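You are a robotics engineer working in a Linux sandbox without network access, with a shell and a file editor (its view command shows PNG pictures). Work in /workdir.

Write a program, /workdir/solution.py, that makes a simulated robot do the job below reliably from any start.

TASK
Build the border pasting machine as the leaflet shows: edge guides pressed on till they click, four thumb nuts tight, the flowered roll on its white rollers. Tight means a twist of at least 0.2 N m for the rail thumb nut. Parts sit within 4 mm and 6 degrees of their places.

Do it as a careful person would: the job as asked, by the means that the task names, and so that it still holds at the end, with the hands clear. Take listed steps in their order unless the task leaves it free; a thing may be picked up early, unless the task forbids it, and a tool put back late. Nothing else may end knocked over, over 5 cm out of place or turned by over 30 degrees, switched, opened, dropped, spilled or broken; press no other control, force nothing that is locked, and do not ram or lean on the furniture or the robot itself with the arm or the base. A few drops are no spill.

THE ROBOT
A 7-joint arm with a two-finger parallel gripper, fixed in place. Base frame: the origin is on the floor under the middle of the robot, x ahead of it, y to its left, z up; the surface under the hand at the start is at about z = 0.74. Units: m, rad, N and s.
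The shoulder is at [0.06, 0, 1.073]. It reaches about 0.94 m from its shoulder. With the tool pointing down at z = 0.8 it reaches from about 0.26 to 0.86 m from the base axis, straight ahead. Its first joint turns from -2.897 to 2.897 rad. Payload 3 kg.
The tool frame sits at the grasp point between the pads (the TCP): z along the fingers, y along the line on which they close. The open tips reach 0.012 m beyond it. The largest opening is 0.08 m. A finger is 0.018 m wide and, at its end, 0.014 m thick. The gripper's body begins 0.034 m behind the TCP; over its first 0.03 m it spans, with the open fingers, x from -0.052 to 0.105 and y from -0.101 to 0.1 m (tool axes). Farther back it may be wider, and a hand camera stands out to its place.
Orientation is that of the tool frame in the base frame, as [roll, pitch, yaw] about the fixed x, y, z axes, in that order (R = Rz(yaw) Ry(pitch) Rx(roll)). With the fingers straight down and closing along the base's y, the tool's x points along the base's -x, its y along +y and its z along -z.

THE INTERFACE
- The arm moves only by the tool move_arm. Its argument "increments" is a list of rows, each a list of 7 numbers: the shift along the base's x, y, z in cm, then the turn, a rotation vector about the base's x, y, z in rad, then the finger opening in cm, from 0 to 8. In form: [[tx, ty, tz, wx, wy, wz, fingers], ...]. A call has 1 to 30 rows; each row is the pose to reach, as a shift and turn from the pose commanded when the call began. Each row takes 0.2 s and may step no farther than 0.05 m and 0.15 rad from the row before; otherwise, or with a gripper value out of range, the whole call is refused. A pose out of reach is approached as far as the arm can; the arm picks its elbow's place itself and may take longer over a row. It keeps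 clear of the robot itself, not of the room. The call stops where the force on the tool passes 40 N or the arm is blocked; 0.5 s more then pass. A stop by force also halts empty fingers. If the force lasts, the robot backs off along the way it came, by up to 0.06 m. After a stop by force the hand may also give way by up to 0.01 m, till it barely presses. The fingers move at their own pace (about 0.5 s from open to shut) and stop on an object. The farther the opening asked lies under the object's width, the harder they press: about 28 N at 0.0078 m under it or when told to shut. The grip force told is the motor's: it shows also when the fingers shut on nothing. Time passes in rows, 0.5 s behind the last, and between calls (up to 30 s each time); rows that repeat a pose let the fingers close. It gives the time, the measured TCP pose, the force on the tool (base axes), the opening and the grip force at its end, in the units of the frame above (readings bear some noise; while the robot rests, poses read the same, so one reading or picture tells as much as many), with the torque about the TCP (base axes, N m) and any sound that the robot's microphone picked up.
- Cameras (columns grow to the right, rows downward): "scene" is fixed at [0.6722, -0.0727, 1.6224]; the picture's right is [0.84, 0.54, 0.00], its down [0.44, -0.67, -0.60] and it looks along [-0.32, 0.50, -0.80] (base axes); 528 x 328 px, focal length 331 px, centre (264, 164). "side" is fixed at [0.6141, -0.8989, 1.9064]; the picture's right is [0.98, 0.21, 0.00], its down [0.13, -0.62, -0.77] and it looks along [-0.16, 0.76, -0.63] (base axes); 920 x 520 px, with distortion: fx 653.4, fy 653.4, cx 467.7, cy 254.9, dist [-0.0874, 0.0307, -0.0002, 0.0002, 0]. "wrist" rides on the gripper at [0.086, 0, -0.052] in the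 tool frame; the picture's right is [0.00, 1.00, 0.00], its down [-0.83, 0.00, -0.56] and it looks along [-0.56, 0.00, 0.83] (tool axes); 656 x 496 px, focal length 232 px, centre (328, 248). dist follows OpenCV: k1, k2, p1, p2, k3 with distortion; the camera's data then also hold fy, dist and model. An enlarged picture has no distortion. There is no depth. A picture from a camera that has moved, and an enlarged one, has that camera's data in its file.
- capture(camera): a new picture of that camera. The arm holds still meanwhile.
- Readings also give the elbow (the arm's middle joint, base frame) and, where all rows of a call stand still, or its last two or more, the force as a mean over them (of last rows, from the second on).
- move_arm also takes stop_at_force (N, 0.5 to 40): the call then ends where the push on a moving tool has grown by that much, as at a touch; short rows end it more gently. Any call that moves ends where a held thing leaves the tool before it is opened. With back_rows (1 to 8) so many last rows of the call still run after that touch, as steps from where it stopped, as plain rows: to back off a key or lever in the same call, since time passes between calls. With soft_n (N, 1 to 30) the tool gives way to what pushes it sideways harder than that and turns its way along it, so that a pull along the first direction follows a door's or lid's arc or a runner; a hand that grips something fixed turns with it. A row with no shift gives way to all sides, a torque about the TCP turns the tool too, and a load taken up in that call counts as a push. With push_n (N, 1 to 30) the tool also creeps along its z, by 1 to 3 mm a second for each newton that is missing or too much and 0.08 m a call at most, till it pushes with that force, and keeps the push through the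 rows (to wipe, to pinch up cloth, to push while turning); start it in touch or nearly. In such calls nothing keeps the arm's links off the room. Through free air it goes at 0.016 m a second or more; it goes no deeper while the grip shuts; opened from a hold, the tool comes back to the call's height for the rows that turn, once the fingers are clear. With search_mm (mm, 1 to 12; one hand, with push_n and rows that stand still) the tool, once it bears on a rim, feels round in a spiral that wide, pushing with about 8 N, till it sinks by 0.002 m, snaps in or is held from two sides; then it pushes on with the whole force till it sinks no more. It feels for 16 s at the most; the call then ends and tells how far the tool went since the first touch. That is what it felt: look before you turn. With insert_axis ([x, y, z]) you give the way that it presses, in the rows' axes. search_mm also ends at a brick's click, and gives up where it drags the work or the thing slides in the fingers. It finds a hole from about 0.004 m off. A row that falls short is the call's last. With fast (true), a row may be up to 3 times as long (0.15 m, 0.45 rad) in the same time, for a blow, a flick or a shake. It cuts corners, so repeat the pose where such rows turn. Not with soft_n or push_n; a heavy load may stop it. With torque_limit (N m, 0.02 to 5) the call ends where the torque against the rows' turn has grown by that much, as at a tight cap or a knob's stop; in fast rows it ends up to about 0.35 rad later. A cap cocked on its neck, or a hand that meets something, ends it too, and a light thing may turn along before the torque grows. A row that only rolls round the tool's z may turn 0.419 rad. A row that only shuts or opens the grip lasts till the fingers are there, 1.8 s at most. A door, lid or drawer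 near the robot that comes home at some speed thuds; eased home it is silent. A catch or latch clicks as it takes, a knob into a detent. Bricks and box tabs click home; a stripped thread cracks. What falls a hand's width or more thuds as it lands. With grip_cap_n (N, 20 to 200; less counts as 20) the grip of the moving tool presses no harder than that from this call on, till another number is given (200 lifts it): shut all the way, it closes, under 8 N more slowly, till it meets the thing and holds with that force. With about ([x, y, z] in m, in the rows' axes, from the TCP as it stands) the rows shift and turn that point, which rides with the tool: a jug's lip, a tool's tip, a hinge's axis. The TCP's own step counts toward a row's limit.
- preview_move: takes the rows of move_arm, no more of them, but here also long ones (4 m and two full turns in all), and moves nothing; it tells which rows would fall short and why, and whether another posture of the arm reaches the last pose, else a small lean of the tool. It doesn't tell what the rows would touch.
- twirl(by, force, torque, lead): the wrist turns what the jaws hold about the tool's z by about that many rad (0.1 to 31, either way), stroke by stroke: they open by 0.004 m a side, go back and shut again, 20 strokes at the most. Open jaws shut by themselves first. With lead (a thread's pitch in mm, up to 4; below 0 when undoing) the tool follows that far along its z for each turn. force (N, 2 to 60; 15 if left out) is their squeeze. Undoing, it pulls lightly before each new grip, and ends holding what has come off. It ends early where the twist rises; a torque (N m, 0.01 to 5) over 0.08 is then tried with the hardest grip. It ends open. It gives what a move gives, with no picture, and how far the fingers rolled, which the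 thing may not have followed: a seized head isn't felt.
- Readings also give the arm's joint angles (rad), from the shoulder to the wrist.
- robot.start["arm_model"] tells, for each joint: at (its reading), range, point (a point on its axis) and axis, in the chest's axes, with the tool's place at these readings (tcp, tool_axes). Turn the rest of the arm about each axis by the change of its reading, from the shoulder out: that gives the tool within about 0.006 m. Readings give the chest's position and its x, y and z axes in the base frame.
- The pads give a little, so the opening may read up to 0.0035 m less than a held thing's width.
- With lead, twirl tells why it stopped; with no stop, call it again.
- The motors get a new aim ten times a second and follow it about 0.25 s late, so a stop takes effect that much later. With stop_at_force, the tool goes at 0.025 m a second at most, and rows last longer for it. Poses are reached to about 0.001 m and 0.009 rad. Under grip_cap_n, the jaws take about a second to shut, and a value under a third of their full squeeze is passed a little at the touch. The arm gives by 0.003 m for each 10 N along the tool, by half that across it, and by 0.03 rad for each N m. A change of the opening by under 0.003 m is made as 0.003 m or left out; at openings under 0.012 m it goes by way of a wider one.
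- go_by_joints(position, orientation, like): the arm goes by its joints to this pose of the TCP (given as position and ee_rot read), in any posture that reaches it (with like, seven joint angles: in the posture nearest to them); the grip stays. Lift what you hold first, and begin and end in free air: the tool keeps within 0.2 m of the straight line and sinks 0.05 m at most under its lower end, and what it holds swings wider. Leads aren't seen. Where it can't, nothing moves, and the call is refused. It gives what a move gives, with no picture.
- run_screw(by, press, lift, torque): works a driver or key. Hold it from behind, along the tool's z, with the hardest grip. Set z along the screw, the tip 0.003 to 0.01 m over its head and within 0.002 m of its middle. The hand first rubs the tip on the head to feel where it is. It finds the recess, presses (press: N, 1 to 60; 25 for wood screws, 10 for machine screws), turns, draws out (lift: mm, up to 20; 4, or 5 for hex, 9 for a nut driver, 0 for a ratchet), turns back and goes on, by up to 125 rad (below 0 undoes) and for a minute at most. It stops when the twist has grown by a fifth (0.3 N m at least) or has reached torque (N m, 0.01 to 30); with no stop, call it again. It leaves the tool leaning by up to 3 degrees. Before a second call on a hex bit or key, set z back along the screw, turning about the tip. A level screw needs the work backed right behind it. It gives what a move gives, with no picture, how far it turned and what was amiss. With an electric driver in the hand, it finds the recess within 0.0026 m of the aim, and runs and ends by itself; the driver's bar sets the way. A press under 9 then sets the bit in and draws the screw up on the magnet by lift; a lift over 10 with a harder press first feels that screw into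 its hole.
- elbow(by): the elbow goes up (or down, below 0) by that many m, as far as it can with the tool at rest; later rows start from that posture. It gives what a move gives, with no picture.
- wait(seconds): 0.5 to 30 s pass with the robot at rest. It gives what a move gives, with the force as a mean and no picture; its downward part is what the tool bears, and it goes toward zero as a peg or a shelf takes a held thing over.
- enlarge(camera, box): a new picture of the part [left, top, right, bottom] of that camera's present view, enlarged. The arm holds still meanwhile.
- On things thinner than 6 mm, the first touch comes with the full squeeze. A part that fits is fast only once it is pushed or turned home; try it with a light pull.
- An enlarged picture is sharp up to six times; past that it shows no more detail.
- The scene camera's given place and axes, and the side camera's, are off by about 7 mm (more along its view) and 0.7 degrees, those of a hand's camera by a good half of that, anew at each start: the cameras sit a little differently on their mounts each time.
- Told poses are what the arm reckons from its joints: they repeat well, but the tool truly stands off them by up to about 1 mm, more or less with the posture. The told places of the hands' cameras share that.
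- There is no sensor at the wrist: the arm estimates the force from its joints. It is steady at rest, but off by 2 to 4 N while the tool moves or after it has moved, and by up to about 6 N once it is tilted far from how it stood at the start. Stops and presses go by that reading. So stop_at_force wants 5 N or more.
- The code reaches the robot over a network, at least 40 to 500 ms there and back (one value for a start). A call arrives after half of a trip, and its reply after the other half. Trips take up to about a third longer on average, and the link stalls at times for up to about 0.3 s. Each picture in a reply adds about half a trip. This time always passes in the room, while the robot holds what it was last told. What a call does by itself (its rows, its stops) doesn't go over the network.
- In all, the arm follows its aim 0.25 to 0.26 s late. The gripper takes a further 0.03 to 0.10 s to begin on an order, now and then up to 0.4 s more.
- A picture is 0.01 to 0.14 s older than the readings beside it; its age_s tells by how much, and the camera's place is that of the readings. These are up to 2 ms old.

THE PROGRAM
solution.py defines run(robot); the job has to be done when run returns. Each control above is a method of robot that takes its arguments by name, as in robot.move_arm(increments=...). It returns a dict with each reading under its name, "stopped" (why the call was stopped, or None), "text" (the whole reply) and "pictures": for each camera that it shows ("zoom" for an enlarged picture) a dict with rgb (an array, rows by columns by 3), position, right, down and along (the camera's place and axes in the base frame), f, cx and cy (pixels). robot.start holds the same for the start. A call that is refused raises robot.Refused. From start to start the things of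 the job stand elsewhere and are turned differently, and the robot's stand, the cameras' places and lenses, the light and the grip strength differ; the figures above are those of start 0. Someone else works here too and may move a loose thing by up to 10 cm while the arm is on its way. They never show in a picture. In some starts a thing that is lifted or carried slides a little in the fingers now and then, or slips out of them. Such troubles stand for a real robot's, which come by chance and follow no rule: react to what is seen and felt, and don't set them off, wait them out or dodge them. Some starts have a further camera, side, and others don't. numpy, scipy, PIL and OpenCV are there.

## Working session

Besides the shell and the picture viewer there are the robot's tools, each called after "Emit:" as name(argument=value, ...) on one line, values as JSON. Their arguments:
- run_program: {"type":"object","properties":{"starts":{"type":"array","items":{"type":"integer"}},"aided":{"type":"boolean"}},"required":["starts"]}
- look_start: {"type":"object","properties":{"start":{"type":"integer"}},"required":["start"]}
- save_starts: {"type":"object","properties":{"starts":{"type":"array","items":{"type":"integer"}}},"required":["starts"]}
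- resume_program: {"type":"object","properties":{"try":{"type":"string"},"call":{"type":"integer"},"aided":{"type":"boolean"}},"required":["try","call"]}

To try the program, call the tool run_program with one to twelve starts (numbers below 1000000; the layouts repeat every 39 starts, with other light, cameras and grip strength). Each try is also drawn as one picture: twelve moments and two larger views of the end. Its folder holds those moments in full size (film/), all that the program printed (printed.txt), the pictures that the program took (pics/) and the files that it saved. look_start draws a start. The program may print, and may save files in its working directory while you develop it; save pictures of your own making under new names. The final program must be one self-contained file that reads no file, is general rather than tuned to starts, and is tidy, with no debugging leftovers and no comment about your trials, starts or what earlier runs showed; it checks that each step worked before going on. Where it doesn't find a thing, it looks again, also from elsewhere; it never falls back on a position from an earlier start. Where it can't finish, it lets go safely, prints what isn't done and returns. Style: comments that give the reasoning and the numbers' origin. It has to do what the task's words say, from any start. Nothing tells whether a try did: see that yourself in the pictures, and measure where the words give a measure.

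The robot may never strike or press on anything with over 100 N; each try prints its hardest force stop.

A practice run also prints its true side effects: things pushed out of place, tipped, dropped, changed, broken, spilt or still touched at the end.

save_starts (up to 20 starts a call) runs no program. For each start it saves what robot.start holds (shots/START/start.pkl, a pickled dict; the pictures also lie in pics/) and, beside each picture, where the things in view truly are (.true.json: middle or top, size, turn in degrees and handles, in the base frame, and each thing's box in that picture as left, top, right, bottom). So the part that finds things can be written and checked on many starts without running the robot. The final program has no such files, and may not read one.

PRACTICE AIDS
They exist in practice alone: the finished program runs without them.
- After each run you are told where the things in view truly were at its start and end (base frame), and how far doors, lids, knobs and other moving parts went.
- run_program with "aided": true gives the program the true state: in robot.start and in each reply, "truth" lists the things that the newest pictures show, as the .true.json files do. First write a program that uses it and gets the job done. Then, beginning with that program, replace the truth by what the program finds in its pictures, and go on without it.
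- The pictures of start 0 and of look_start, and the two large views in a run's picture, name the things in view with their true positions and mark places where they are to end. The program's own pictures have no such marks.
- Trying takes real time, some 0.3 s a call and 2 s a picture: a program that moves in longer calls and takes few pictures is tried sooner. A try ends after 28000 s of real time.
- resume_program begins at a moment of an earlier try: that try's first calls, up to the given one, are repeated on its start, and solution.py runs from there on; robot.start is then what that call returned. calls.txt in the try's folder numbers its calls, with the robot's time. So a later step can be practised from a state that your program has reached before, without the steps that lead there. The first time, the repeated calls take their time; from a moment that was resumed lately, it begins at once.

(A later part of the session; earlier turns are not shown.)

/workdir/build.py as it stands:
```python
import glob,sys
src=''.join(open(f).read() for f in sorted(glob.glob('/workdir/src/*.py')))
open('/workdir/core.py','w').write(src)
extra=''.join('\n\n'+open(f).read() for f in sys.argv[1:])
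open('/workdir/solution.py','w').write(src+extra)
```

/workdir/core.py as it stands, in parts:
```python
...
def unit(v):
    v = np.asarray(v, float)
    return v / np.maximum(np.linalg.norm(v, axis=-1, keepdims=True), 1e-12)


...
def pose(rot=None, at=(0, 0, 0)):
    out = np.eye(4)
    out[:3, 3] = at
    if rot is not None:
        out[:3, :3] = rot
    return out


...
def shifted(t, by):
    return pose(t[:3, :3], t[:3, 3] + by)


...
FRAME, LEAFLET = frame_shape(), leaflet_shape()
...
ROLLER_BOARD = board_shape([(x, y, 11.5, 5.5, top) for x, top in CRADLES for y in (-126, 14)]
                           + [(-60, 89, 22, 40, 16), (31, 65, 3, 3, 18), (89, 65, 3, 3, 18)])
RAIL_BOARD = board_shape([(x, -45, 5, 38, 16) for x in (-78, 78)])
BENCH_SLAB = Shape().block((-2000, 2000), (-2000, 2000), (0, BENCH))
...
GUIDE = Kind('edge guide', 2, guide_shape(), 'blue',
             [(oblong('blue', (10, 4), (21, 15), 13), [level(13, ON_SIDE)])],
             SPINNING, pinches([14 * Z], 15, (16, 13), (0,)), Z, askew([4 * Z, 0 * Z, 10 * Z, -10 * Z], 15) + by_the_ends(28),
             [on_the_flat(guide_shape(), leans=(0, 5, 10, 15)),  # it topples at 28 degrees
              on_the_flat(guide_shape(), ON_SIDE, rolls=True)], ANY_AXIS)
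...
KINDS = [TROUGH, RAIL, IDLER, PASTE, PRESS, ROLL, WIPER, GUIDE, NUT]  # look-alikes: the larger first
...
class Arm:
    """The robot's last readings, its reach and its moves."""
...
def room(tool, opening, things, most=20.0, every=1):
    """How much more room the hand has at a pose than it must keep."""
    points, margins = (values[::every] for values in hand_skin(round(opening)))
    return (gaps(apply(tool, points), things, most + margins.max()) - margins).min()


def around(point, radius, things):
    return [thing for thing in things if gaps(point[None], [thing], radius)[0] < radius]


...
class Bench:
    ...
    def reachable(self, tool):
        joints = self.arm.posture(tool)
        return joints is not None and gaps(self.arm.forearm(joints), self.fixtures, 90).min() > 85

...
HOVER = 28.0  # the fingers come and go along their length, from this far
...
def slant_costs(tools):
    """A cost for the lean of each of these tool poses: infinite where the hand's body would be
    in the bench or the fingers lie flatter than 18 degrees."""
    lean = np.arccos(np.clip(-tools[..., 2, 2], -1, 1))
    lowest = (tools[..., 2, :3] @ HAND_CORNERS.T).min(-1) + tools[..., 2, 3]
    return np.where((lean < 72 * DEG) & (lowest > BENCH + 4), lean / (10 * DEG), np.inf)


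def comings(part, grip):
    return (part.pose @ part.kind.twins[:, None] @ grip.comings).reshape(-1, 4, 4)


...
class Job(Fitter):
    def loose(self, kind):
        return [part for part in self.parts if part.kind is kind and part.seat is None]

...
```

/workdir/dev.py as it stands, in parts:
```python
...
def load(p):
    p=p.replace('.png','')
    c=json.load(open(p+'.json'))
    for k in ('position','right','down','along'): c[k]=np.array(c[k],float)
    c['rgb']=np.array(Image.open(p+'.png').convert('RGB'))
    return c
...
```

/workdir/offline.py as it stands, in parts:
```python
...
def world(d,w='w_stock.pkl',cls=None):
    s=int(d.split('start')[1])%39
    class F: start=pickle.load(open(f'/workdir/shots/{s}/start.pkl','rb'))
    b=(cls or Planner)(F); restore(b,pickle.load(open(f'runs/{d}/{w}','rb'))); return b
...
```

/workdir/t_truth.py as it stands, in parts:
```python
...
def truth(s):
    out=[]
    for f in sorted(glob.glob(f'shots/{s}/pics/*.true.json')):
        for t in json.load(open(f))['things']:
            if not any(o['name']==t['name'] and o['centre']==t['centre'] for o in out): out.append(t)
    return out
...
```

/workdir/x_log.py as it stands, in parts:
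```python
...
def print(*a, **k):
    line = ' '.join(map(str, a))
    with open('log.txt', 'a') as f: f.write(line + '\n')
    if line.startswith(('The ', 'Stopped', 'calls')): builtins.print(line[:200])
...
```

```bash
cd /workdir; cat src/70_job.py; cat x_log.py x_run.py x_try.py offline.py digest.py
```

```text
# ---------------------------------------------------------------- fixing parts in their seats

PINNED = {GUIDE: 1.7, NUT: 6.0}  # how far over its seat each meets its catch or its thread
PITCH = 1.0                      # of the studs, which are M6
TIGHT = 0.2                      # N m, as the task says


class Fitter(Hands):
    """Lowers parts into their places, presses them home and screws them down."""

    def lower(self, goal, early=0.0):
        """Lower the load till it is at its goal, or `early` over it where it goes onto a pin."""
        arm, tool = self.arm, goal @ self.load.held.tool
        short = self.feel_to(shifted(tool, max(0.0, early - 4) * Z)) + max(0.0, early - 4)
        if early and short > early + 3 and self.holding():  # it stands on the pin's top
            arm.send([arm.aim] * 3, push_n=8, search_mm=3, insert_axis=[0, 0, -1])
            short = (arm.tool - tool)[2, 3]
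        if not self.holding():
            raise Mislaid(self.load, 'has slipped out of the fingers')
        if short > early + 3:
            raise Trouble(f'the {self.load.kind.name} met something {short:.0f} mm over its place')

    def clicked(self):
        return any('snap' in sound or 'click' in sound for sound in self.arm.heard)

    def press(self, lowest):
        """Press down till a click is heard. The arm gives, so each step of 2 mm adds some 5 N; it
        would stop by itself at 40 N."""
        arm = self.arm
        for _ in range(10):
            if self.clicked() or arm.force[2] > 35 or arm.tool[2, 3] < lowest:
                break
            arm.follow([shifted(arm.aim, -2 * Z)], stride=1)
        arm.follow([arm.tool] * 2)

    def press_on(self, part, move, goal):
        """Press an edge guide onto its peg. If it slides in the fingers first, their tips push it."""
        arm = self.arm
        self.press(goal[2, 3] + part.held.tool[2, 3] - 3)
        self.let_go(move.put.opening)
        self.back_off()
        if not self.clicked():
            tips = pose(arm.aim[:3, :3], goal[:3, 3] + (part.kind.half[2] + TIP) * Z)
            arm.set_opening(0)
            self.feel_to(tips)
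            self.press(tips[2, 3] - 2)
            self.back_off()
        if not self.clicked():
            raise Mislaid(part, 'did not click')

    def screw_on(self, part, move, goal):
        """Run a nut down its stud and tighten it. It takes 38 rad, of which one call does 17."""
        arm, twist = self.arm, 0.0
        self.let_go(move.put.opening)
        for count in range(5):
            arm.note(arm.robot.twirl(by=31, lead=PITCH, torque=TIGHT + 0.05))
            arm.aim, arm.opening = arm.tool, arm.width
            twist = self.tighten() if arm.stopped or count >= 2 else 0.0
            if twist >= TIGHT:
                break
        part.pose = goal
        self.back_off()
        if twist < TIGHT:
            raise Mislaid(part, f'took a twist of only {twist:.2f} N m')

    def tighten(self):
        """Turn the nut between the fingers with the hardest grip; gives the twist that it took.
        The pads bite best once in every 30 degrees, so they go round by more than that. The twist
        counts from what the open hand reads as it turns, which is the friction of its own joints."""
        arm, opening = self.arm, self.arm.opening

        def twists(count):
            for _ in range(count):
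                arm.send([arm.aim @ pose(spin(0.04 * Z))])
                yield arm.twist

        arm.follow([arm.aim @ pose(spin(min(0, 0.9 - arm.joints[6]) * Z))])  # room for the last joint
        idle = np.mean([*twists(5)])
        arm.set_opening(0)
        readings = [*twists(16)]
        print('   tighten', round(idle, 2), r1(readings, 2), arm.robot.wait(seconds=0.5)['finger_force'])
        arm.set_opening(opening)
        return max(readings) - idle


# ---------------------------------------------------------------- the job

class Job(Fitter):
    def loose(self, kind):
        return [part for part in self.parts if part.kind is kind and part.seat is None]

    def in_frame(self, point):
        return np.all(np.abs(apply(inv(self.frame), point)[:2]) < (HALF_LENGTH, WALL_OUT + 5))

    def choose(self, kind, seat):
        """The part that is easiest to bring to a seat, and its next move. One that is in the hand
        or has fallen into the frame goes first."""
        parts = [self.load] if self.load else self.loose(kind)
        parts = [part for part in parts if self.in_frame(part.pose[:3, 3])] or parts
        for self.daring in (0.0, 0.8, 1.6):
            for depth in range(len(kind.halts) + 1):
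                plans = [(part, move) for part in parts for move in [self.plan(part, seat, depth)] if move]
                if plans:
                    return min(plans, key=lambda plan: plan[1].cost)
        if self.load:
            return self.load, self.aside()
        raise Trouble(f'no {kind.name} was found that the fingers can get at')

    def aside(self):
        """A move that sets the load down on an open spot, if need be just as it hangs."""
        part = self.load
        for halt in [*part.kind.halts, on_the_flat(part.kind.shape, self.place_of(part)[:3, :3])]:
            for move in self.halting(part, halt) if not halt.places else ():
                return move
        raise Trouble(f'there is no room to set the {part.kind.name} down')

    def carry(self, part, move):
        """Carry out a move. Tells whether the part has come to its seat."""
        goal, early = move.place @ move.stance, 0 if move.halt else PINNED.get(part.kind, 0)
        off = part.pose[:3, 3] - goal[:3, 3]
        on_pin = early and self.load is None and np.linalg.norm(off[:2]) < 3 and off[2] < early + 3
        if self.load is None:
            self.fetch(part, move)
        if not on_pin:  # pulling at one that is would lift the whole frame
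            self.arm.heard = []
            goal = self.bring_over(part, move)
            self.lower(goal, early)
        if early:
            (self.press_on if part.kind is GUIDE else self.screw_on)(part, move, goal)
            return True
        if move.onward and move.halt.rolls:
            self.catch(part, move.onward)
            return self.carry(part, move.onward)
        self.let_go(move.put.opening)
        self.back_off()
        if move.halt:
            part.pose = part.kind.squared(move.place @ move.halt.rest)
            self.find_again(part)
        return move.halt is None

    def check_seat(self, part, seat):
        """Measure a part against its seat; the limits leave room for the measurement's own error."""
        kind, part.pose = part.kind, self.frame @ seat
        views = self.close_views(part, 60)
        self.fit_frame(views, 0.7)
        goal = self.frame @ seat
        part.pose, quality = fit(kind.shape, kind.colour, goal, views, 4, shift=2, turn=0.03, others=self.things(part)[1:])
        off = difference(part.pose, goal)
        if kind.axis is not None:
            off[3:] = np.cross(off[3:], goal[:3, :3] @ kind.axis)
        if quality < SEEN or np.linalg.norm(off[:3]) > 3.2 or np.linalg.norm(off[3:]) > 4.5 * DEG:
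            raise Mislaid(part, 'is not in its place')
        part.seat = seat

    def find_again(self, part):
        """Look for a part where it was, and then round about there."""
        kind, last = part.kind, part.pose[:3, 3]
        self.confirm(part)
        if self.missing(kind):
            views = [self.view(np.r_[last[:2], BENCH], [330, 430], (190, 190, 0), turns)
                     for turns in [(-50, -20, 0), (50, 80, 20)]]
            views = [view for view in views if view]
            screens = [thing for thing in self.things() if thing[0] in (LEAFLET, FRAME)]
            for view in views:
                view.uncovered(screens)
            known = [other for other in self.parts if other.seat is None]
            self.admit(sightings(kind, views, pose(None, last), (170, 170), known, screens))

    def get_clear(self):
        """Draw the hand back along its fingers, or lift its load, till it is free to travel."""
        arm = self.arm
        arm.aim = arm.tool
        if self.load and not self.holding():
            self.let_go(arm.width + 20)
        if self.load:
            self.lift()
        elif not self.clear(arm.tool, self.things(), 13):
            self.back_off()

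    def recover(self, trouble):
        load = self.load
        self.get_clear()
        if isinstance(trouble, Mislaid) and trouble.part is self.load:
            self.carry(self.load, self.aside())
        elif isinstance(trouble, Mislaid):
            self.find_again(trouble.part)
        elif load and not self.load:
            self.find_again(load)

    def build_in(self, kind, seat):
        """Go on till a part of this kind is in this seat; a trouble leads to a new look and plan."""
        trouble, looks = None, [0, 60, -60]
        for _ in range(12):
            try:
                if trouble:
                    trouble, last = None, trouble
                    self.recover(last)
                while self.missing(kind) and self.load is None and looks:
                    self.look_round(looks.pop(0))
                part, move = self.choose(kind, seat)
                if self.carry(part, move):
                    return self.check_seat(part, seat)
            except Trouble as new:
                trouble = new
                print(f'{kind.name}: {trouble}')
        raise Trouble(f'the {kind.name} could not be built in')

    def stand_clear(self):
        """Leave the hand empty and well over everything."""
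        self.get_clear()
        if self.load:
            self.carry(self.load, self.aside())
        self.arm.follow([shifted(self.arm.aim, max(0, BENCH + TALLEST - self.arm.aim[2, 3]) * Z)])


def run(robot):
    job, todo = Job(robot), list(STEPS)
    try:
        job.take_stock()
        while todo:
            job.build_in(*todo[0])
            todo.pop(0)
        print('The machine is built.')
    except (Trouble, robot.Refused) as trouble:
        print(f'Stopped: {trouble}. Not built in:', ', '.join(kind.name for kind, _ in todo))
    try:
        job.stand_clear()
    except (Trouble, robot.Refused) as trouble:
        print(f'The hand could not be taken clear: {trouble}')
# ---- development only
import pickle, time, sys
LOG = {'n': 0, 'truth': {}, 'quiet': False, 'tools': {}}
import builtins
def print(*a, **k):
    line = ' '.join(map(str, a))
    with open('log.txt', 'a') as f: f.write(line + '\n')
    if line.startswith(('The ', 'Stopped', 'calls')): builtins.print(line[:200])
def r1(v, n=1): return np.round(np.asarray(v, float), n).tolist()
KEYS = ('time', 'position', 'ee_rot', 'contact', 'moment', 'gripper', 'finger_', 'joint', 'elbow', 'chest')
class Spy:
    def __init__(self, robot): self.robot, self.start = robot, robot.start
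    def __getattr__(self, name):
        def call(**k):
            r = getattr(self.robot, name)(**k); LOG['n'] += 1
            for t in r.get('truth', ()): LOG['truth'][(t['name'], tuple(np.round(t['centre'], 2)))] = t
            if name == 'enlarge':
                LOG['pic'] = LOG['n']; LOG['tools'][LOG['n']] = LOG['last']; pickle.dump(LOG['tools'], open('tools.pkl', 'wb'))
            if 'position' in r: LOG['last'] = (r['position'], r['ee_rot'], r['gripper_width'])
            if name == 'enlarge': pass
            elif 'position' in r and name != 'wait':
                opts = {a: b for a, b in k.items() if a != 'increments'}
                if set(opts) - {'stop_at_force'} or r['stopped'] or 'heard' in r['text']:
                    print(f"   #{LOG['n']} {name} rows={len(k.get('increments', ()))} {opts} t={r['time']:.0f} z={r['position'][2]*1000:.1f} F={r1(r['contact_force'])} w={r['gripper_width']*1000:.1f} q3={r['joint angles'][2]:.2f} {str(r['stopped'] or '')[:90]}", [l for l in r['text'].split('\n') if ':' not in l or l.startswith('heard') or name == 'twirl' and not l.startswith(KEYS)] or '')
            return r
        return call
_fit = fit
def fit(shape, colour, where, views, *a, **k):
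    w, q = _fit(shape, colour, where, views, *a, **k)
    caller = sys._getframe(1).f_code.co_name
    if caller not in ('<genexpr>', '<listcomp>', 'samples', 'take_stock', 'stand_frame', 'check_grip', 'follow_frame'):
        ax = k.get('axes', np.eye(3)); d = difference(w, where)
        print(f"   fit {caller} {colour} pic{LOG.get('pic')} n={len(views)} q={q:.2f} d={r1(d[:3] @ ax)} r={r1(d[3:] @ ax / DEG)}")
        if LOG.get('draw') and caller != 'recognise':
            for i, v in enumerate(views):
                im = np.clip(v.rgb, 0, 255).astype(np.uint8).copy(); e = Edges(v, shape, colour, w, 1.0, k.get('others', ()))
                for p in (e.pixels if e.count else ()): cv2.circle(im, (int((p[0]-.5)*16), int((p[1]-.5)*16)), 14, (255, 0, 255), -1, cv2.LINE_AA, 4)
                cv2.imwrite(f"fit_{LOG.get('pic'):04d}_{i}_{caller}.jpg", im[..., ::-1])
    return w, q
def desc(h):
    t, y = tilt_and_yaw(h.tool); l = h.tool[:3, :3].T @ t
    return '[%.1f x%d y%d o%d]' % (h.cost, round(l[0] / DEG), round(l[1] / DEG), h.opening)
def dump(b, name):
    shapes = {id(s): n for n, s in dict(BENCH_SLAB=BENCH_SLAB, LEAFLET=LEAFLET, ROLLER_BOARD=ROLLER_BOARD, RAIL_BOARD=RAIL_BOARD).items()}
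    pickle.dump(dict(n=LOG['n'], frame=b.frame, top=b.top, mount=b.camera.mount, seat=b.camera.seat, balance=b.camera.balance, opening=b.arm.opening,
                     boards=[(shapes[id(s)], w) for s, w in b.boards.items()], fixtures=[(shapes.get(id(s)) or s.solids[0][0], w) for s, w in b.fixtures],
                     parts=[(KINDS.index(p.kind), p.pose, p.seat) for p in b.parts]), open(name, 'wb'))
def restore(b, st):
    b.frame, b.top = st['frame'], st['top']; b.camera.mount, b.camera.seat, b.camera.balance = st['mount'], st['seat'], st['balance']
    b.fixtures = [(globals()[s] if isinstance(s, str) else Shape().solid(s), w) for s, w in st['fixtures']]; b.parts = []; b.arm.opening = st['opening']
    b.boards = {globals()[s]: w for s, w in st['boards']}
    for k, w, seat in st['parts']:
        b.parts.append(Part(KINDS[k], w)); b.parts[-1].seat = seat

_check_grip = Hands.check_grip
def check_grip(self):
    was = self.load.held.tool; _check_grip(self); now = self.load.held.tool; d = difference(inv(now), inv(was))
    q = _fit(self.load.kind.shape, self.load.kind.colour, self.place_of(self.load), [LOG['view']], 1, shift=.05, turn=.002, slack=.01)[1]
    print(f"   grip pic{LOG['pic']} q={q:.2f} d={r1(d[:3])} r={r1(d[3:] / DEG)} w={self.arm.width:.1f}")
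Hands.check_grip = check_grip
_picture = Camera.picture
def picture(self, points):
    LOG['view'] = _picture(self, points); return LOG['view']
Camera.picture = picture

def resume(robot, d, s, w, cls=None):
    class F: start = pickle.load(open(f'/workdir/shots/{s % 39}/start.pkl', 'rb'))
    b = (cls or Hands)(F); b.arm.robot = Spy(robot); b.arm.note(b.arm.robot.wait(seconds=0.5)); b.arm.aim = b.arm.tool
    restore(b, pickle.load(open(f'/workdir/runs/{d}/{w}', 'rb'))); return b
_choose = Job.choose
def choose(self, kind, seat):
    t = time.time(); part, m = _choose(self, kind, seat)
    print(kind.name, 'g%.1f' % m.grip.cost, desc(m.pick), desc(m.put), ('halt%d' % (kind.halts.index(m.halt) if m.halt in kind.halts else 9)) if m.halt else 'seat', 'daring', self.daring, 'call', LOG['n'], '%.0fs' % (time.time() - t), 'at', r1(part.pose[:3, 3], 0))
    return part, m
Job.choose = choose
_build_in = Job.build_in
def build_in(self, kind, seat):
    i = [k for k, s in enumerate(STEPS) if s[1] is seat][0]
    dump(self, 'w_stock.pkl' if i == 0 else f'w_{i}.pkl'); print(f'== step {i} {kind.name} from call', LOG['n'])
    if i == 0: print('   stock', {k.name: self.missing(k) for k in KINDS if self.missing(k)}, 'boards', len(self.boards), 'fixtures', len(self.fixtures), 'mount', r1(difference(self.camera.mount, np.eye(4)) * [1, 1, 1, 57.3, 57.3, 57.3]))
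    _build_in(self, kind, seat)
Job.build_in = build_in
_lower = Fitter.lower
def lower(self, goal, early=0.0):
    try: _lower(self, goal, early)
    finally: print('   lowered', r1(difference(self.arm.tool, goal @ self.load.held.tool)[:3]), 'F', r1(self.arm.force))
Fitter.lower = lower
_run = run
def run(robot):
    spy = Spy(robot); spy.Refused = robot.Refused; t = time.time()
    _run(spy); print('calls', LOG['n'], 'real %.0f s' % (time.time() - t))
def run(robot):
    b = resume(robot, '018_start0', 0, 'w_9.pkl', Job)
    for kind, seat in STEPS[10:]: b.build_in(kind, seat)
    b.stand_clear()
from runview import *
exec(open('x_log.py').read().split('_fit = fit')[0]); del print; exec('def desc'+open('x_log.py').read().split('def desc')[1].split('_check_grip =')[0])
def world(d,w='w_stock.pkl',cls=None):
    s=int(d.split('start')[1])%39
    class F: start=pickle.load(open(f'/workdir/shots/{s}/start.pkl','rb'))
    b=(cls or Planner)(F); restore(b,pickle.load(open(f'runs/{d}/{w}','rb'))); return b
def plot(b,out=None,scale=1.0,centre=None,size=(900,700),extra=()):
    im=np.full((size[1],size[0],3),255,np.uint8); c=b.frame[:2,3] if centre is None else np.array(centre[:2])
    P=lambda p:np.int32((np.asarray(p)[...,:2]-c)*[scale,-scale]+np.array(size)/2)
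    for sh,w in b.things()[1:]+list(extra):
        for cs,_ in sh.solids: cv2.polylines(im,[cv2.convexHull(P(apply(w,cs)))],True,(0,0,0) if sh is not FRAME else (0,128,0),1)
    for p in b.parts:
        if p.kind.axis is Z: cv2.line(im,P(p.pose[:3,3]),P(apply(p.pose,25*Z)),(255,0,0),1)
    cv2.circle(im,P([60,0]),6,(0,0,255),-1)
    if out: Image.fromarray(im).save(out)
    return im
import sys,glob,re
"""python digest.py RUN-prefix : troubles and weakest fits per start"""
for d in sorted(glob.glob(f'/workdir/runs/{sys.argv[1]}*'),key=lambda d:int(d.split('start')[1])):
    try: L=open(d+'/log.txt').read().splitlines()
    except OSError: print(d,'no log'); continue
    q={}; step=''; out=[]; tw=[]; ff=''
    for l in L:
        m=re.match(r'   fit (\w+) (\w+) pic(\d+) n=(\d) q=([\d.]+)',l)
        if m and m[1]!='recognise': q.setdefault(m[1],[]).append((float(m[5]),m[2],m[3]))
        m=re.match(r'   grip pic(\d+) q=([\d.]+) d=(\[.*?\]) r=(\[.*?\])',l)
        if m:
            q.setdefault('grip',[]).append((float(m[2]),step,m[1]))
            if max(map(abs,eval(m[3])))>2.5 or max(map(abs,eval(m[4])))>5: out.append(f'  s{step} slid'+l[7:])
        if l.startswith('== step'): step=l.split()[2]
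        elif l.startswith('   stock'): stock=l[8:].split('mount')[0]
        elif l.startswith('   tighten'):
            m=re.match(r'   tighten (\S+) (\[.*\]) (\S+)',l); tw.append(round(max(eval(m[2]))-float(m[1]),2)); ff=m[3]
        elif 'search_mm' in l: out.append(f'  s{step} search')
        elif 'heard' in l and 'snap' not in l: out.append(f'  s{step} '+l.split()[0]+l[l.index("['"):][:60])
        elif not l.startswith(' ') and (': ' in l or 'daring 0.0' not in l) and not l.startswith(('calls','The machine')): out.append(f'  s{step} '+l[:150])
    print(d.split('/')[-1],L[-2][:24] if len(L)>1 else '',L[-1][:30],'|',stock if 'stock' in dir() else '','grip',ff,'tw',tw)
    print('   minq',{k:min(v) for k,v in q.items()})
    n=int(sys.argv[2]) if len(sys.argv)>2 else 8
    for l in out[:n]: print(l)
    if len(out)>n: print('  ...',len(out)-n,'more')
```

```bash
cd /workdir; cat t_truth.py | head -30; cat > t_studs.py <<'E'
from offline import *
import json,glob
for s in range(39):
    class F: start=pickle.load(open(f'/workdir/shots/{s}/start.pkl','rb'))
    a=Arm(F)
    T={}
    for f in glob.glob(f'shots/{s}/pics/*.true.json'):
        j=json.load(open(f))
        for t in (j if isinstance(j,list) else j.get('things',j)): T[t['name']+str(np.round(t.get('centre',t.get('middle')),2))]=t
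    fr=[t for t in T.values() if 'frame' in t['name']]
    if s==0: print(fr)
    print(s,a.points[0].round(), a.points[1].round(), [ (t['name'], t.get('centre')) for t in fr])
E
python t_studs.py | head -12
```

```text
import json,glob,pickle,numpy as np
def truth(s):
    out=[]
    for f in sorted(glob.glob(f'shots/{s}/pics/*.true.json')):
        for t in json.load(open(f))['things']:
            if not any(o['name']==t['name'] and o['centre']==t['centre'] for o in out): out.append(t)
    return out
if __name__=='__main__':
  for s in range(39):
    T=truth(s); d=pickle.load(open(f'shots/{s}/start.pkl','rb'))
    g=lambda n:[t for t in T if t['name']==n]
    f=lambda t:"(%.3f %.3f %.3f y%d t%d)"%(*t['centre'],t['yaw'],t['tilt'])
    print(s,len(T),'side' in d['pictures'],'F',f(g('pasting machine frame')[0]),'R',f(g('ribbed paste roller')[0]),'T',f(g('paste trough')[0]),'G',*[f(t) for t in g('edge guide')], 'N',[ (t['tilt'],t['centre'][2]) for t in g('rail thumb nut')])
[{'name': 'pasting machine frame', 'centre': [0.293, 0.471, 0.789], 'size': [0.256, 0.16, 0.099], 'yaw': -155.0, 'tilt': 0, 'foot_top_z': [0.74, 0.839], 'box': [212, 118, 299, 181]}]
0 [  60.    0. 1073.] [  60.    0. 1073.] [('pasting machine frame', [0.293, 0.471, 0.789])]
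1 [  60.   -0. 1073.] [  60.   -0. 1073.] [('pasting machine frame', [0.586, 0.485, 0.789])]
2 [  60.    0. 1073.] [  60.    0. 1073.] [('pasting machine frame', [0.438, 0.56, 0.789])]
3 [  60.    0. 1073.] [  60.    0. 1073.] [('pasting machine frame', [0.462, 0.499, 0.789])]
4 [  60.   -0. 1073.] [  60.   -0. 1073.] [('pasting machine frame', [0.392, 0.426, 0.789])]
5 [  60.    0. 1073.] [  60.    0. 1073.] [('pasting machine frame', [0.399, 0.504, 0.789])]
6 [  60.    0. 1073.] [  60.    0. 1073.] [('pasting machine frame', [0.384, 0.433, 0.789])]
7 [  60.    0. 1073.] [  60.    0. 1073.] [('pasting machine frame', [0.475, 0.475, 0.789])]
8 [  60.   -0. 1073.] [  60.   -0. 1073.] [('pasting machine frame', [0.376, 0.404, 0.789])]
9 [  60.   -0. 1073.] [  60.   -0. 1073.] [('pasting machine frame', [0.428, 0.471, 0.789])]
10 [  60.    0. 1073.] [  60.    0. 1073.] [('pasting machine frame', [0.492, 0.444, 0.789])]
```

```bash
cd /workdir; python digest.py 025 30 | cut -c1-200 | head -120
```

```text
025_start1 thumb nut: no thumb nut  Stopped: the thumb nut could n |  {} boards 2 fixtures 3  grip 31.9 tw [0.38]
   minq {'check_part': (0.11, 'blue', '321'), 'grip': (0.75, '7', '449'), 'fit_frame': (0.24, 'green', '498'), 'check_seat': (0.76, 'black', '258')}
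  s2 slid pic218 q=0.89 d=[0.5, 0.1, 3.0] r=[0.0, 3.1, -0.0] w=3.0
  s6 edge guide: the edge guide is not where it was
  s7 edge guide: the edge guide has slid too far in the fingers
  s7 edge guide: the arm was held up on its way (None)
  s7 edge guide: the frame is not where it was
  s11 thumb nut: no thumb nut was found that the fingers can get at
  s11 thumb nut: no thumb nut was found that the fingers can get at
  s11 thumb nut: no thumb nut was found that the fingers can get at
  s11 thumb nut: no thumb nut was found that the fingers can get at
  s11 thumb nut: no thumb nut was found that the fingers can get at
  s11 thumb nut: no thumb nut was found that the fingers can get at
  s11 thumb nut: no thumb nut was found that the fingers can get at
  s11 thumb nut: no thumb nut was found that the fingers can get at
  s11 thumb nut: no thumb nut was found that the fingers can get at
  s11 thumb nut: no thumb nut was found that the fingers can get at
  s11 thumb nut: no thumb nut was found that the fingers can get at
  s11 thumb nut: no thumb nut was found that the fingers can get at
  s11 Stopped: the thumb nut could not be built in. Not built in: thumb nut, thumb nut, thumb nut, flowered roll
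025_start2 Stopped: the edge guide  calls 383 real 1134 s |  {} boards 2 fixtures 3  grip  tw []
   minq {'check_part': (0.86, 'white', '145'), 'grip': (0.76, '6', '359'), 'fit_frame': (0.79, 'green', '154'), 'check_seat': (0.68, 'black', '261')}
  s7 edge guide: no edge guide was found that the fingers can get at
  s7 edge guide: no edge guide was found that the fingers can get at
  s7 edge guide: no edge guide was found that the fingers can get at
  s7 edge guide: no edge guide was found that the fingers can get at
  s7 edge guide: no edge guide was found that the fingers can get at
  s7 edge guide: no edge guide was found that the fingers can get at
  s7 edge guide: no edge guide was found that the fingers can get at
  s7 edge guide: no edge guide was found that the fingers can get at
  s7 edge guide: no edge guide was found that the fingers can get at
  s7 edge guide: no edge guide was found that the fingers can get at
  s7 edge guide: no edge guide was found that the fingers can get at
  s7 edge guide: no edge guide was found that the fingers can get at
  s7 Stopped: the edge guide could not be built in. Not built in: edge guide, rail, rail, thumb nut, thumb nut, thumb nut, thumb nut, flowered roll
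025_start3 Stopped: the edge guide  calls 408 real 997 s |  {} boards 2 fixtures 3  grip  tw []
   minq {'check_part': (0.53, 'blue', '327'), 'grip': (0.68, '4', '281'), 'fit_frame': (0.73, 'green', '231'), 'check_seat': (0.73, 'blue', '407')}
  s6 edge guide: the edge guide is not where it was
  s7 edge guide: no edge guide was found that the fingers can get at
  s7 edge guide: no edge guide was found that the fingers can get at
  s7 edge guide: no edge guide was found that the fingers can get at
  s7 edge guide: no edge guide was found that the fingers can get at
  s7 edge guide: no edge guide was found that the fingers can get at
  s7 edge guide: no edge guide was found that the fingers can get at
  s7 edge guide: no edge guide was found that the fingers can get at
  s7 edge guide: no edge guide was found that the fingers can get at
  s7 edge guide: no edge guide was found that the fingers can get at
  s7 edge guide: no edge guide was found that the fingers can get at
  s7 edge guide: no edge guide was found that the fingers can get at
  s7 edge guide: no edge guide was found that the fingers can get at
  s7 Stopped: the edge guide could not be built in. Not built in: edge guide, rail, rail, thumb nut, thumb nut, thumb nut, thumb nut, flowered roll
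025_start4 The machine is built. calls 812 real 2540 s |  {} boards 2 fixtures 3  grip 24.8 tw [0.38, 0.43, 0.35, 0.36]
   minq {'check_part': (0.28, 'white', '142'), 'grip': (0.78, '6', '371'), 'fit_frame': (0.75, 'green', '607'), 'check_seat': (0.64, 'black', '294')}
  s0 trough: the trough is not where it was
  s0 trough: the trough is not where it was
  s0 trough: the trough is not where it was
025_start5 The machine is built. calls 804 real 2714 s |  {} boards 2 fixtures 3  grip 28.5 tw [0.27, 0.37, 0.32, 0.4]
   minq {'check_part': (0.72, 'brass', '603'), 'grip': (0.77, '3', '244'), 'fit_frame': (0.71, 'green', '733'), 'check_seat': (0.75, 'black', '263')}
  s7 edge guide: the arm was held up on its way (None)
  s7 slid pic456 q=0.81 d=[1.8, -0.5, -0.2] r=[-0.2, 5.9, 0.0] w=14.0
025_start6 The machine is built. calls 948 real 2664 s |  {} boards 2 fixtures 3  grip 41.0 tw [0.45, 0.58, 0.49, 0.39]
   minq {'check_part': (0.66, 'brass', '864'), 'grip': (0.72, '3', '336'), 'fit_frame': (0.6, 'green', '877'), 'check_seat': (0.7, 'black', '347')}
  s2 slid pic220 q=0.81 d=[1.1, -0.5, -7.3] r=[-0.7, -0.1, -0.0] w=3.0
  s2 wiper: the wiper has slid too far in the fingers
  s2 slid pic224 q=0.89 d=[-0.6, 0.3, 4.7] r=[0.1, 0.9, -0.0] w=3.0
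  s2 slid pic254 q=0.85 d=[0.8, -0.4, -6.3] r=[-0.7, -0.9, 0.1] w=3.0
  s2 wiper: the wiper has slid too far in the fingers
  s2 slid pic266 q=0.87 d=[-0.4, 0.0, 3.5] r=[0.4, 0.5, -0.0] w=3.0
  s2 slid pic274 q=0.84 d=[0.5, -0.1, -4.2] r=[-0.1, -0.4, -0.1] w=3.0
  s2 slid pic297 q=0.85 d=[-1.6, -0.3, -8.2] r=[-0.2, -10.2, 0.5] w=3.0
  s2 slid pic305 q=0.88 d=[0.7, 0.5, 6.8] r=[-0.2, 2.7, -0.4] w=3.0
  s6 slid pic421 q=0.91 d=[-0.4, -0.1, 5.0] r=[0.2, 16.5, 0.3] w=14.1
  s6 slid pic425 q=0.80 d=[-0.0, -0.2, -5.4] r=[0.3, -17.6, 0.5] w=14.1
  s6 slid pic460 q=0.76 d=[1.7, -0.0, -0.5] r=[-1.0, 6.0, 0.1] w=13.9
  s7 slid pic534 q=0.80 d=[1.9, 0.2, -0.8] r=[0.5, 6.5, -0.0] w=13.9
  s8 rail: the arm was held up on its way (stopped in row 4: the held thing left the tool; the commanded pose is now the measured one)
  s11 #724['heard: thud']
  s11 thumb nut: the arm was held up on its way (stopped in row 11: the held thing left the tool; the commanded pose is now the measured one)
025_start7 Stopped: the edge guide  calls 387 real 1100 s |  {} boards 2 fixtures 3  grip  tw []
   minq {'check_part': (0.72, 'blue', '355'), 'grip': (0.76, '6', '361'), 'fit_frame': (0.79, 'green', '154'), 'check_seat': (0.74, 'black', '257')}
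  s6 slid pic361 q=0.76 d=[2.1, -0.1, -0.4] r=[0.1, 6.9, -0.0] w=14.0
  s6 search
  s7 edge guide: no edge guide was found that the fingers can get at
  s7 edge guide: no edge guide was found that the fingers can get at
  s7 edge guide: no edge guide was found that the fingers can get at
  s7 edge guide: no edge guide was found that the fingers can get at
  s7 edge guide: no edge guide was found that the fingers can get at
  s7 edge guide: no edge guide was found that the fingers can get at
  s7 edge guide: no edge guide was found that the fingers can get at
  s7 edge guide: no edge guide was found that the fingers can get at
  s7 edge guide: no edge guide was found that the fingers can get at
  s7 edge guide: no edge guide was found that the fingers can get at
  s7 edge guide: no edge guide was found that the fingers can get at
  s7 edge guide: no edge guide was found that the fingers can get at
  s7 Stopped: the edge guide could not be built in. Not built in: edge guide, rail, rail, thumb nut, thumb nut, thumb nut, thumb nut, flowered roll
025_start9 Stopped: the edge guide  calls 506 real 1157 s |  {} boards 2 fixtures 3  grip  tw []
   minq {'check_part': (0.9, 'black', '235'), 'grip': (0.76, '3', '249'), 'fit_frame': (0.77, 'green', '152'), 'check_seat': (0.74, 'black', '259')}
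  s0 slid pic157 q=0.77 d=[0.6, -0.1, 7.0] r=[-0.2, 4.9, 0.2] w=2.2
  s6 edge guide: the edge guide could not be reached by the fingers
  s6 edge guide: the edge guide could not be reached by the fingers
  s6 edge guide: the edge guide could not be reached by the fingers
  s6 edge guide: the edge guide could not be reached by the fingers
  s6 edge guide: the edge guide could not be reached by the fingers
  s6 edge guide: the edge guide could not be reached by the fingers
  s6 edge guide: the edge guide could not be reached by the fingers
  s6 edge guide: the edge guide could not be reached by the fingers
  s6 edge guide: the edge guide could not be reached by the fingers
  s6 edge guide: the edge guide could not be reached by the fingers
  s6 edge guide: the edge guide could not be reached by the fingers
  s6 edge guide: the edge guide could not be reached by the fingers
  s6 Stopped: the edge guide could not be built in. Not built in: edge guide, edge guide, rail, rail, thumb nut, thumb nut, thumb nut, thumb nut, flowered 
```

```bash
cd /workdir; cat > t_studs.py <<'E'
from t_truth import truth
import numpy as np
for s in range(39):
    T=truth(s); g=lambda n:[t for t in T if n in t['name']]
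    f=g('frame')[0]; c=np.array(f['centre'][:2])*1000-[60,0]; y=np.radians(f['yaw']); R=np.array([[np.cos(y),-np.sin(y)],[np.sin(y),np.cos(y)]])
    st=sorted([round(np.linalg.norm(c+R@[a*116,b*70])) for a in (-1,1) for b in (-1,1)])[::-1]
    r=lambda t:round(np.linalg.norm(np.array(t['centre'][:2])*1000-[60,0]))
    print(s,'studs',st[:2],'G',[r(t) for t in g('edge guide')],'N',[r(t) for t in g('nut')],'roll',[r(t) for t in g('flowered')],'other>760',[(t['name'][:12],r(t)) for t in T if r(t)>760 and not any(k in t['name'] for k in ('guide','nut','flowered','leaflet','cloth'))])
E
python t_studs.py
```

```text
0 studs [660, 586] G [685, 552] N [646, 407, 419, 462] roll [807] other>760 []
1 studs [803, 784] G [656, 825] N [580, 555, 650, 778] roll [823] other>760 [('paste trough', 846)]
2 studs [768, 739] G [786, 780] N [722, 703, 533, 512] roll [842] other>760 []
3 studs [732, 707] G [838, 791] N [507, 559, 679, 686] roll [840] other>760 [('paste trough', 792)]
4 studs [665, 653] G [749, 633] N [628, 570, 622, 477] roll [722] other>760 []
5 studs [718, 647] G [696, 709] N [420, 623, 415, 517] roll [771] other>760 []
6 studs [626, 618] G [698, 783] N [525, 653, 568, 702] roll [796] other>760 []
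7 studs [765, 721] G [862, 770] N [689, 736, 548, 539] roll [830] other>760 [('paste trough', 770)]
8 studs [601, 587] G [676, 652] N [671, 395, 467, 549] roll [724] other>760 []
9 studs [733, 679] G [818, 500] N [444, 675, 607, 524] roll [776] other>760 []
10 studs [755, 697] G [818, 801] N [697, 535, 720, 582] roll [788] other>760 [('paste trough', 831)]
11 studs [689, 675] G [671, 762] N [483, 732, 659, 715] roll [746] other>760 [('paste trough', 791)]
12 studs [673, 656] G [602, 446] N [644, 506, 432, 426] roll [716] other>760 []
13 studs [765, 722] G [756, 792] N [488, 690, 664, 671] roll [849] other>760 [('ribbed paste', 769)]
14 studs [805, 783] G [760, 823] N [711, 732, 621, 583] roll [889] other>760 [('ribbed paste', 784), ('paste trough', 856)]
15 studs [625, 620] G [708, 699] N [386, 488, 625, 475] roll [717] other>760 []
16 studs [616, 574] G [630, 685] N [629, 405, 422, 582] roll [681] other>760 []
17 studs [800, 785] G [641, 771] N [652, 687, 704, 514] roll [815] other>760 []
18 studs [739, 687] G [700, 827] N [474, 528, 772, 537] roll [857] other>760 [('ribbed paste', 763)]
19 studs [703, 678] G [753, 811] N [528, 654, 733, 557] roll [755] other>760 [('paste trough', 763)]
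20 studs [549, 539] G [776, 659] N [554, 499, 538, 442] roll [687] other>760 []
21 studs [685, 659] G [796, 828] N [521, 574, 443, 522] roll [761] other>760 [('paste trough', 770)]
22 studs [612, 601] G [648, 751] N [578, 364, 381, 441] roll [710] other>760 []
23 studs [596, 555] G [751, 669] N [613, 370, 441, 488] roll [701] other>760 []
24 studs [683, 643] G [484, 779] N [619, 321, 550, 445] roll [758] other>760 []
25 studs [648, 626] G [500, 764] N [708, 709, 516, 657] roll [732] other>760 [('paste trough', 777)]
26 studs [721, 689] G [744, 779] N [486, 515, 725, 434] roll [785] other>760 []
27 studs [588, 578] G [678, 636] N [436, 666, 616, 553] roll [671] other>760 []
28 studs [592, 556] G [682, 810] N [524, 472, 530, 681] roll [739] other>760 []
29 studs [641, 611] G [561, 479] N [468, 651, 717, 575] roll [686] other>760 []
30 studs [644, 589] G [735, 628] N [399, 335, 516, 441] roll [768] other>760 []
31 studs [659, 609] G [784, 666] N [501, 431, 634, 582] roll [709] other>760 []
32 studs [703, 696] G [786, 802] N [478, 455, 568, 490] roll [771] other>760 []
33 studs [732, 723] G [469, 661] N [464, 682, 566, 612] roll [738] other>760 [('paste trough', 785)]
34 studs [783, 770] G [791, 813] N [728, 520, 781, 702] roll [845] other>760 []
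35 studs [652, 623] G [816, 692] N [688, 455, 618, 473] roll [750] other>760 []
36 studs [538, 480] G [499, 785] N [338, 581, 507, 396] roll [743] other>760 []
37 studs [631, 608] G [727, 631] N [494, 386, 554, 328] roll [729] other>760 []
38 studs [797, 729] G [862, 865] N [524, 756, 687, 737] roll [849] other>760 []
```

```bash
cd /workdir; python - <<'E'
from t_truth import truth
for t in truth(7): print({k:v for k,v in t.items() if k!='box'})
E
ls; ls runs
```

```text
{'name': 'pasting machine frame', 'centre': [0.475, 0.475, 0.789], 'size': [0.256, 0.16, 0.099], 'yaw': -153.0, 'tilt': 0, 'foot_top_z': [0.74, 0.839]}
{'name': 'ribbed paste roller', 'centre': [0.147, 0.741, 0.776], 'size': [0.043, 0.043, 0.152], 'yaw': -53.0, 'tilt': 90, 'foot_top_z': [0.754, 0.797]}
{'name': 'press roller', 'centre': [0.183, 0.695, 0.764], 'size': [0.02, 0.02, 0.152], 'yaw': -53.0, 'tilt': 90, 'foot_top_z': [0.754, 0.774]}
{'name': 'idler roller', 'centre': [0.212, 0.657, 0.762], 'size': [0.016, 0.016, 0.152], 'yaw': -53.0, 'tilt': 90, 'foot_top_z': [0.754, 0.77]}
{'name': 'idler roller', 'centre': [0.239, 0.62, 0.762], 'size': [0.016, 0.016, 0.152], 'yaw': -53.0, 'tilt': 90, 'foot_top_z': [0.754, 0.77]}
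{'name': 'wiper bar', 'centre': [0.268, 0.582, 0.764], 'size': [0.01, 0.159, 0.026], 'yaw': -53.0, 'tilt': 0, 'foot_top_z': [0.751, 0.777]}
{'name': 'flowered border roll', 'centre': [0.286, 0.799, 0.773], 'size': [0.05, 0.05, 0.09], 'yaw': -53.0, 'tilt': 90, 'foot_top_z': [0.748, 0.798]}
{'name': 'paste trough', 'centre': [0.769, 0.301, 0.76], 'size': [0.102, 0.126, 0.025], 'yaw': -137.0, 'tilt': 0, 'foot_top_z': [0.748, 0.773]}
{'name': 'keeper rail', 'centre': [0.614, 0.234, 0.76], 'size': [0.256, 0.016, 0.008], 'yaw': -44.0, 'tilt': 0, 'foot_top_z': [0.756, 0.764]}
{'name': 'keeper rail', 'centre': [0.644, 0.265, 0.76], 'size': [0.256, 0.016, 0.008], 'yaw': -44.0, 'tilt': 0, 'foot_top_z': [0.756, 0.764]}
{'name': 'edge guide', 'centre': [0.403, 0.791, 0.748], 'size': [0.015, 0.015, 0.028], 'yaw': -127.0, 'tilt': 90, 'foot_top_z': [0.739, 0.756]}
{'name': 'edge guide', 'centre': [0.379, 0.701, 0.755], 'size': [0.015, 0.015, 0.028], 'yaw': 82.0, 'tilt': 91, 'foot_top_z': [0.748, 0.763]}
{'name': 'rail thumb nut', 'centre': [0.619, 0.402, 0.755], 'size': [0.026, 0.026, 0.014], 'yaw': 14.0, 'tilt': 0, 'foot_top_z': [0.748, 0.762]}
{'name': 'rail thumb nut', 'centre': [0.652, 0.437, 0.755], 'size': [0.026, 0.026, 0.014], 'yaw': 159.0, 'tilt': 0, 'foot_top_z': [0.748, 0.762]}
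{'name': 'rail thumb nut', 'centre': [0.594, 0.123, 0.747], 'size': [0.026, 0.026, 0.014], 'yaw': -144.0, 'tilt': 0, 'foot_top_z': [0.74, 0.754]}
{'name': 'rail thumb nut', 'centre': [0.533, 0.258, 0.755], 'size': [0.026, 0.026, 0.014], 'yaw': 15.0, 'tilt': 0, 'foot_top_z': [0.748, 0.762]}
base.py
boards0.npy
body.py
build.py
core.py
dbg.py
dev.py
devplan.py
devrun.py
digest.py
he0.npy
offline.py
pics
runs
runview.py
shots
solution.py
src
start0
sub.py
t_a.py
t_ba.py
t_bench.py
t_board.py
t_board2.py
t_cal.py
t_cloth.py
t_col.py
t_det.py
t_fit.py
t_geom.py
t_mk.py
t_pad.py
t_plan.py
t_roll.py
t_scene.py
t_small.py
t_stats.py
t_studs.py
t_top.py
t_truth.py
tools_montage.py
v
x_log.py
x_nut.py
x_run.py
x_survey.py
x_try.py
003_start0
004_start0
005_start0
006_start0
007_start0
008_start0
008_start14
008_start36
009_start1
009_start13
009_start19
009_start24
009_start25
009_start27
009_start3
009_start34
009_start38
009_start8
010_start0
011_start0
012_start0
013_start0
014_start0
015_start0
016_start0
017_start0
018_start0
019_start0
020_start0
021_start0
022_start0
023_start0
024_start0
025_start1
025_start2
025_start3
025_start4
025_start5
025_start6
025_start7
025_start9
```

```bash
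cd /workdir
python build.py >/dev/null; cat > t_why.py <<'E'
from offline import *
import sys,collections
def why(b,part,grips):
    things=around(part.pose[:3,3],300,b.things(part)); names={id(k.shape):k.name for k in KINDS}; names.update({id(LEAFLET):'leaflet',id(FRAME):'frame',id(BENCH_SLAB):'bench',id(ROLLER_BOARD):'rboard',id(RAIL_BOARD):'lboard'})
    C=collections.Counter(); best=[]
    for g in grips:
        tools=comings(part,g); cs=slant_costs(tools)
        for t,c in zip(tools,cs):
            if c==np.inf: continue
            o=max(13,g.width+5)
            rs={names.get(id(s),'cloth'):room(t,o,[(s,w)],5) for s,w in things}
            if rs['bench']<-1.6: continue
            r=b.reachable(t), b.reachable(shifted(t@pose(None,-HOVER*Z),40*Z))
            k=min(rs,key=rs.get)
            C[(g.width,all(r),k if rs[k]<0 else 'free')]+=1
            if all(r): best.append((round(rs[k],1),k,g.width,round(c*10)))
    print(sorted(C.items())); print(sorted(best)[::-1][:6])
for d,w in [('025_start2','w_7.pkl'),('025_start3','w_7.pkl'),('025_start7','w_7.pkl'),('025_start9','w_6.pkl')]:
    b=world(d,w,Job)
    for p in b.loose(GUIDE):
        print(d,p.pose[:3,3].round(),'axis',p.pose[:3,2].round(2),'radial',unit((p.pose[:3,3]-b.arm.points[0])*[1,1,0]).round(2)); why(b,p,GUIDE.turning_grips)
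E
python t_why.py
```

```text
025_start2 [350. 724. 756.] axis [ 0.81 -0.59 -0.02] radial [ 0.37  0.93 -0.  ]
[((15, False, 'frame'), 147), ((15, False, 'free'), 32), ((15, False, 'rboard'), 224), ((15, True, 'frame'), 334), ((15, True, 'free'), 21), ((15, True, 'rboard'), 78), ((15, True, 'white roller'), 12), ((28, False, 'frame'), 61), ((28, False, 'free'), 16), ((28, False, 'leaflet'), 6), ((28, False, 'rboard'), 19), ((28, True, 'frame'), 72), ((28, True, 'free'), 3), ((28, True, 'rboard'), 9)]
[(np.float64(4.6), 'rboard', 15, 9), (np.float64(4.3), 'frame', 15, 9), (np.float64(4.2), 'rboard', 15, 9), (np.float64(3.5), 'frame', 15, 9), (np.float64(2.8), 'rboard', 15, 19), (np.float64(2.6), 'rboard', 15, 9)]
025_start3 [325. 795. 754.] axis [ 0.23  0.97 -0.01] radial [ 0.32  0.95 -0.  ]
[((15, False, 'flowered roll'), 423), ((15, False, 'free'), 7), ((15, False, 'rboard'), 163), ((15, True, 'flowered roll'), 135), ((15, True, 'rboard'), 48), ((28, False, 'flowered roll'), 99), ((28, False, 'free'), 63), ((28, False, 'rboard'), 19)]
[(np.float64(-1.8), 'rboard', 15, 22), (np.float64(-1.8), 'rboard', 15, 22), (np.float64(-1.9), 'rboard', 15, 22), (np.float64(-1.9), 'rboard', 15, 22), (np.float64(-1.9), 'rboard', 15, 22), (np.float64(-1.9), 'rboard', 15, 22)]
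025_start7 [403. 791. 749.] axis [ 0.8  -0.61 -0.  ] radial [ 0.4   0.92 -0.  ]
[((15, False, 'bench'), 66), ((15, False, 'flowered roll'), 45), ((15, False, 'free'), 170), ((15, False, 'leaflet'), 11), ((28, False, 'bench'), 1), ((28, False, 'flowered roll'), 58), ((28, False, 'free'), 37), ((28, False, 'leaflet'), 40), ((28, True, 'flowered roll'), 20)]
[(np.float64(-15.3), 'flowered roll', 28, 30), (np.float64(-15.6), 'flowered roll', 28, 30), (np.float64(-16.2), 'flowered roll', 28, 30), (np.float64(-16.6), 'flowered roll', 28, 30), (np.float64(-18.0), 'flowered roll', 28, 20), (np.float64(-18.5), 'flowered roll', 28, 30)]
025_start9 [237. 468. 748.] axis [-0.58 -0.82 -0.  ] radial [ 0.35  0.94 -0.  ]
[((15, False, 'bench'), 3), ((15, False, 'rboard'), 12), ((15, False, 'trough'), 1), ((15, True, 'bench'), 4), ((15, True, 'frame'), 56), ((15, True, 'free'), 2), ((15, True, 'rboard'), 119), ((15, True, 'trough'), 7), ((28, False, 'bench'), 3), ((28, False, 'free'), 27), ((28, False, 'rboard'), 22), ((28, True, 'frame'), 72), ((28, True, 'free'), 9), ((28, True, 'paste roller'), 10), ((28, True, 'rboard'), 3)]
[(np.float64(1.5), 'frame', 28, 0), (np.float64(1.5), 'frame', 28, 0), (np.float64(1.5), 'frame', 28, 0), (np.float64(1.5), 'frame', 28, 0), (np.float64(1.2), 'rboard', 28, 0), (np.float64(1.2), 'rboard', 28, 0)]
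025_start9 [194. 807. 756.] axis [-0.96  0.27 -0.02] radial [ 0.16  0.99 -0.  ]
[((15, False, 'cloth'), 437), ((15, False, 'flowered roll'), 154), ((15, False, 'free'), 1), ((15, False, 'rboard'), 26), ((15, True, 'cloth'), 7), ((15, True, 'flowered roll'), 199), ((15, True, 'rboard'), 24), ((28, False, 'cloth'), 72), ((28, False, 'flowered roll'), 15), ((28, True, 'flowered roll'), 99)]
[(np.float64(-2.5), 'rboard', 15, 15), (np.float64(-3.7), 'rboard', 15, 15), (np.float64(-4.5), 'flowered roll', 15, 15), (np.float64(-4.7), 'flowered roll', 15, 10), (np.float64(-4.9), 'flowered roll', 15, 15), (np.float64(-5.1), 'flowered roll', 15, 10)]
```

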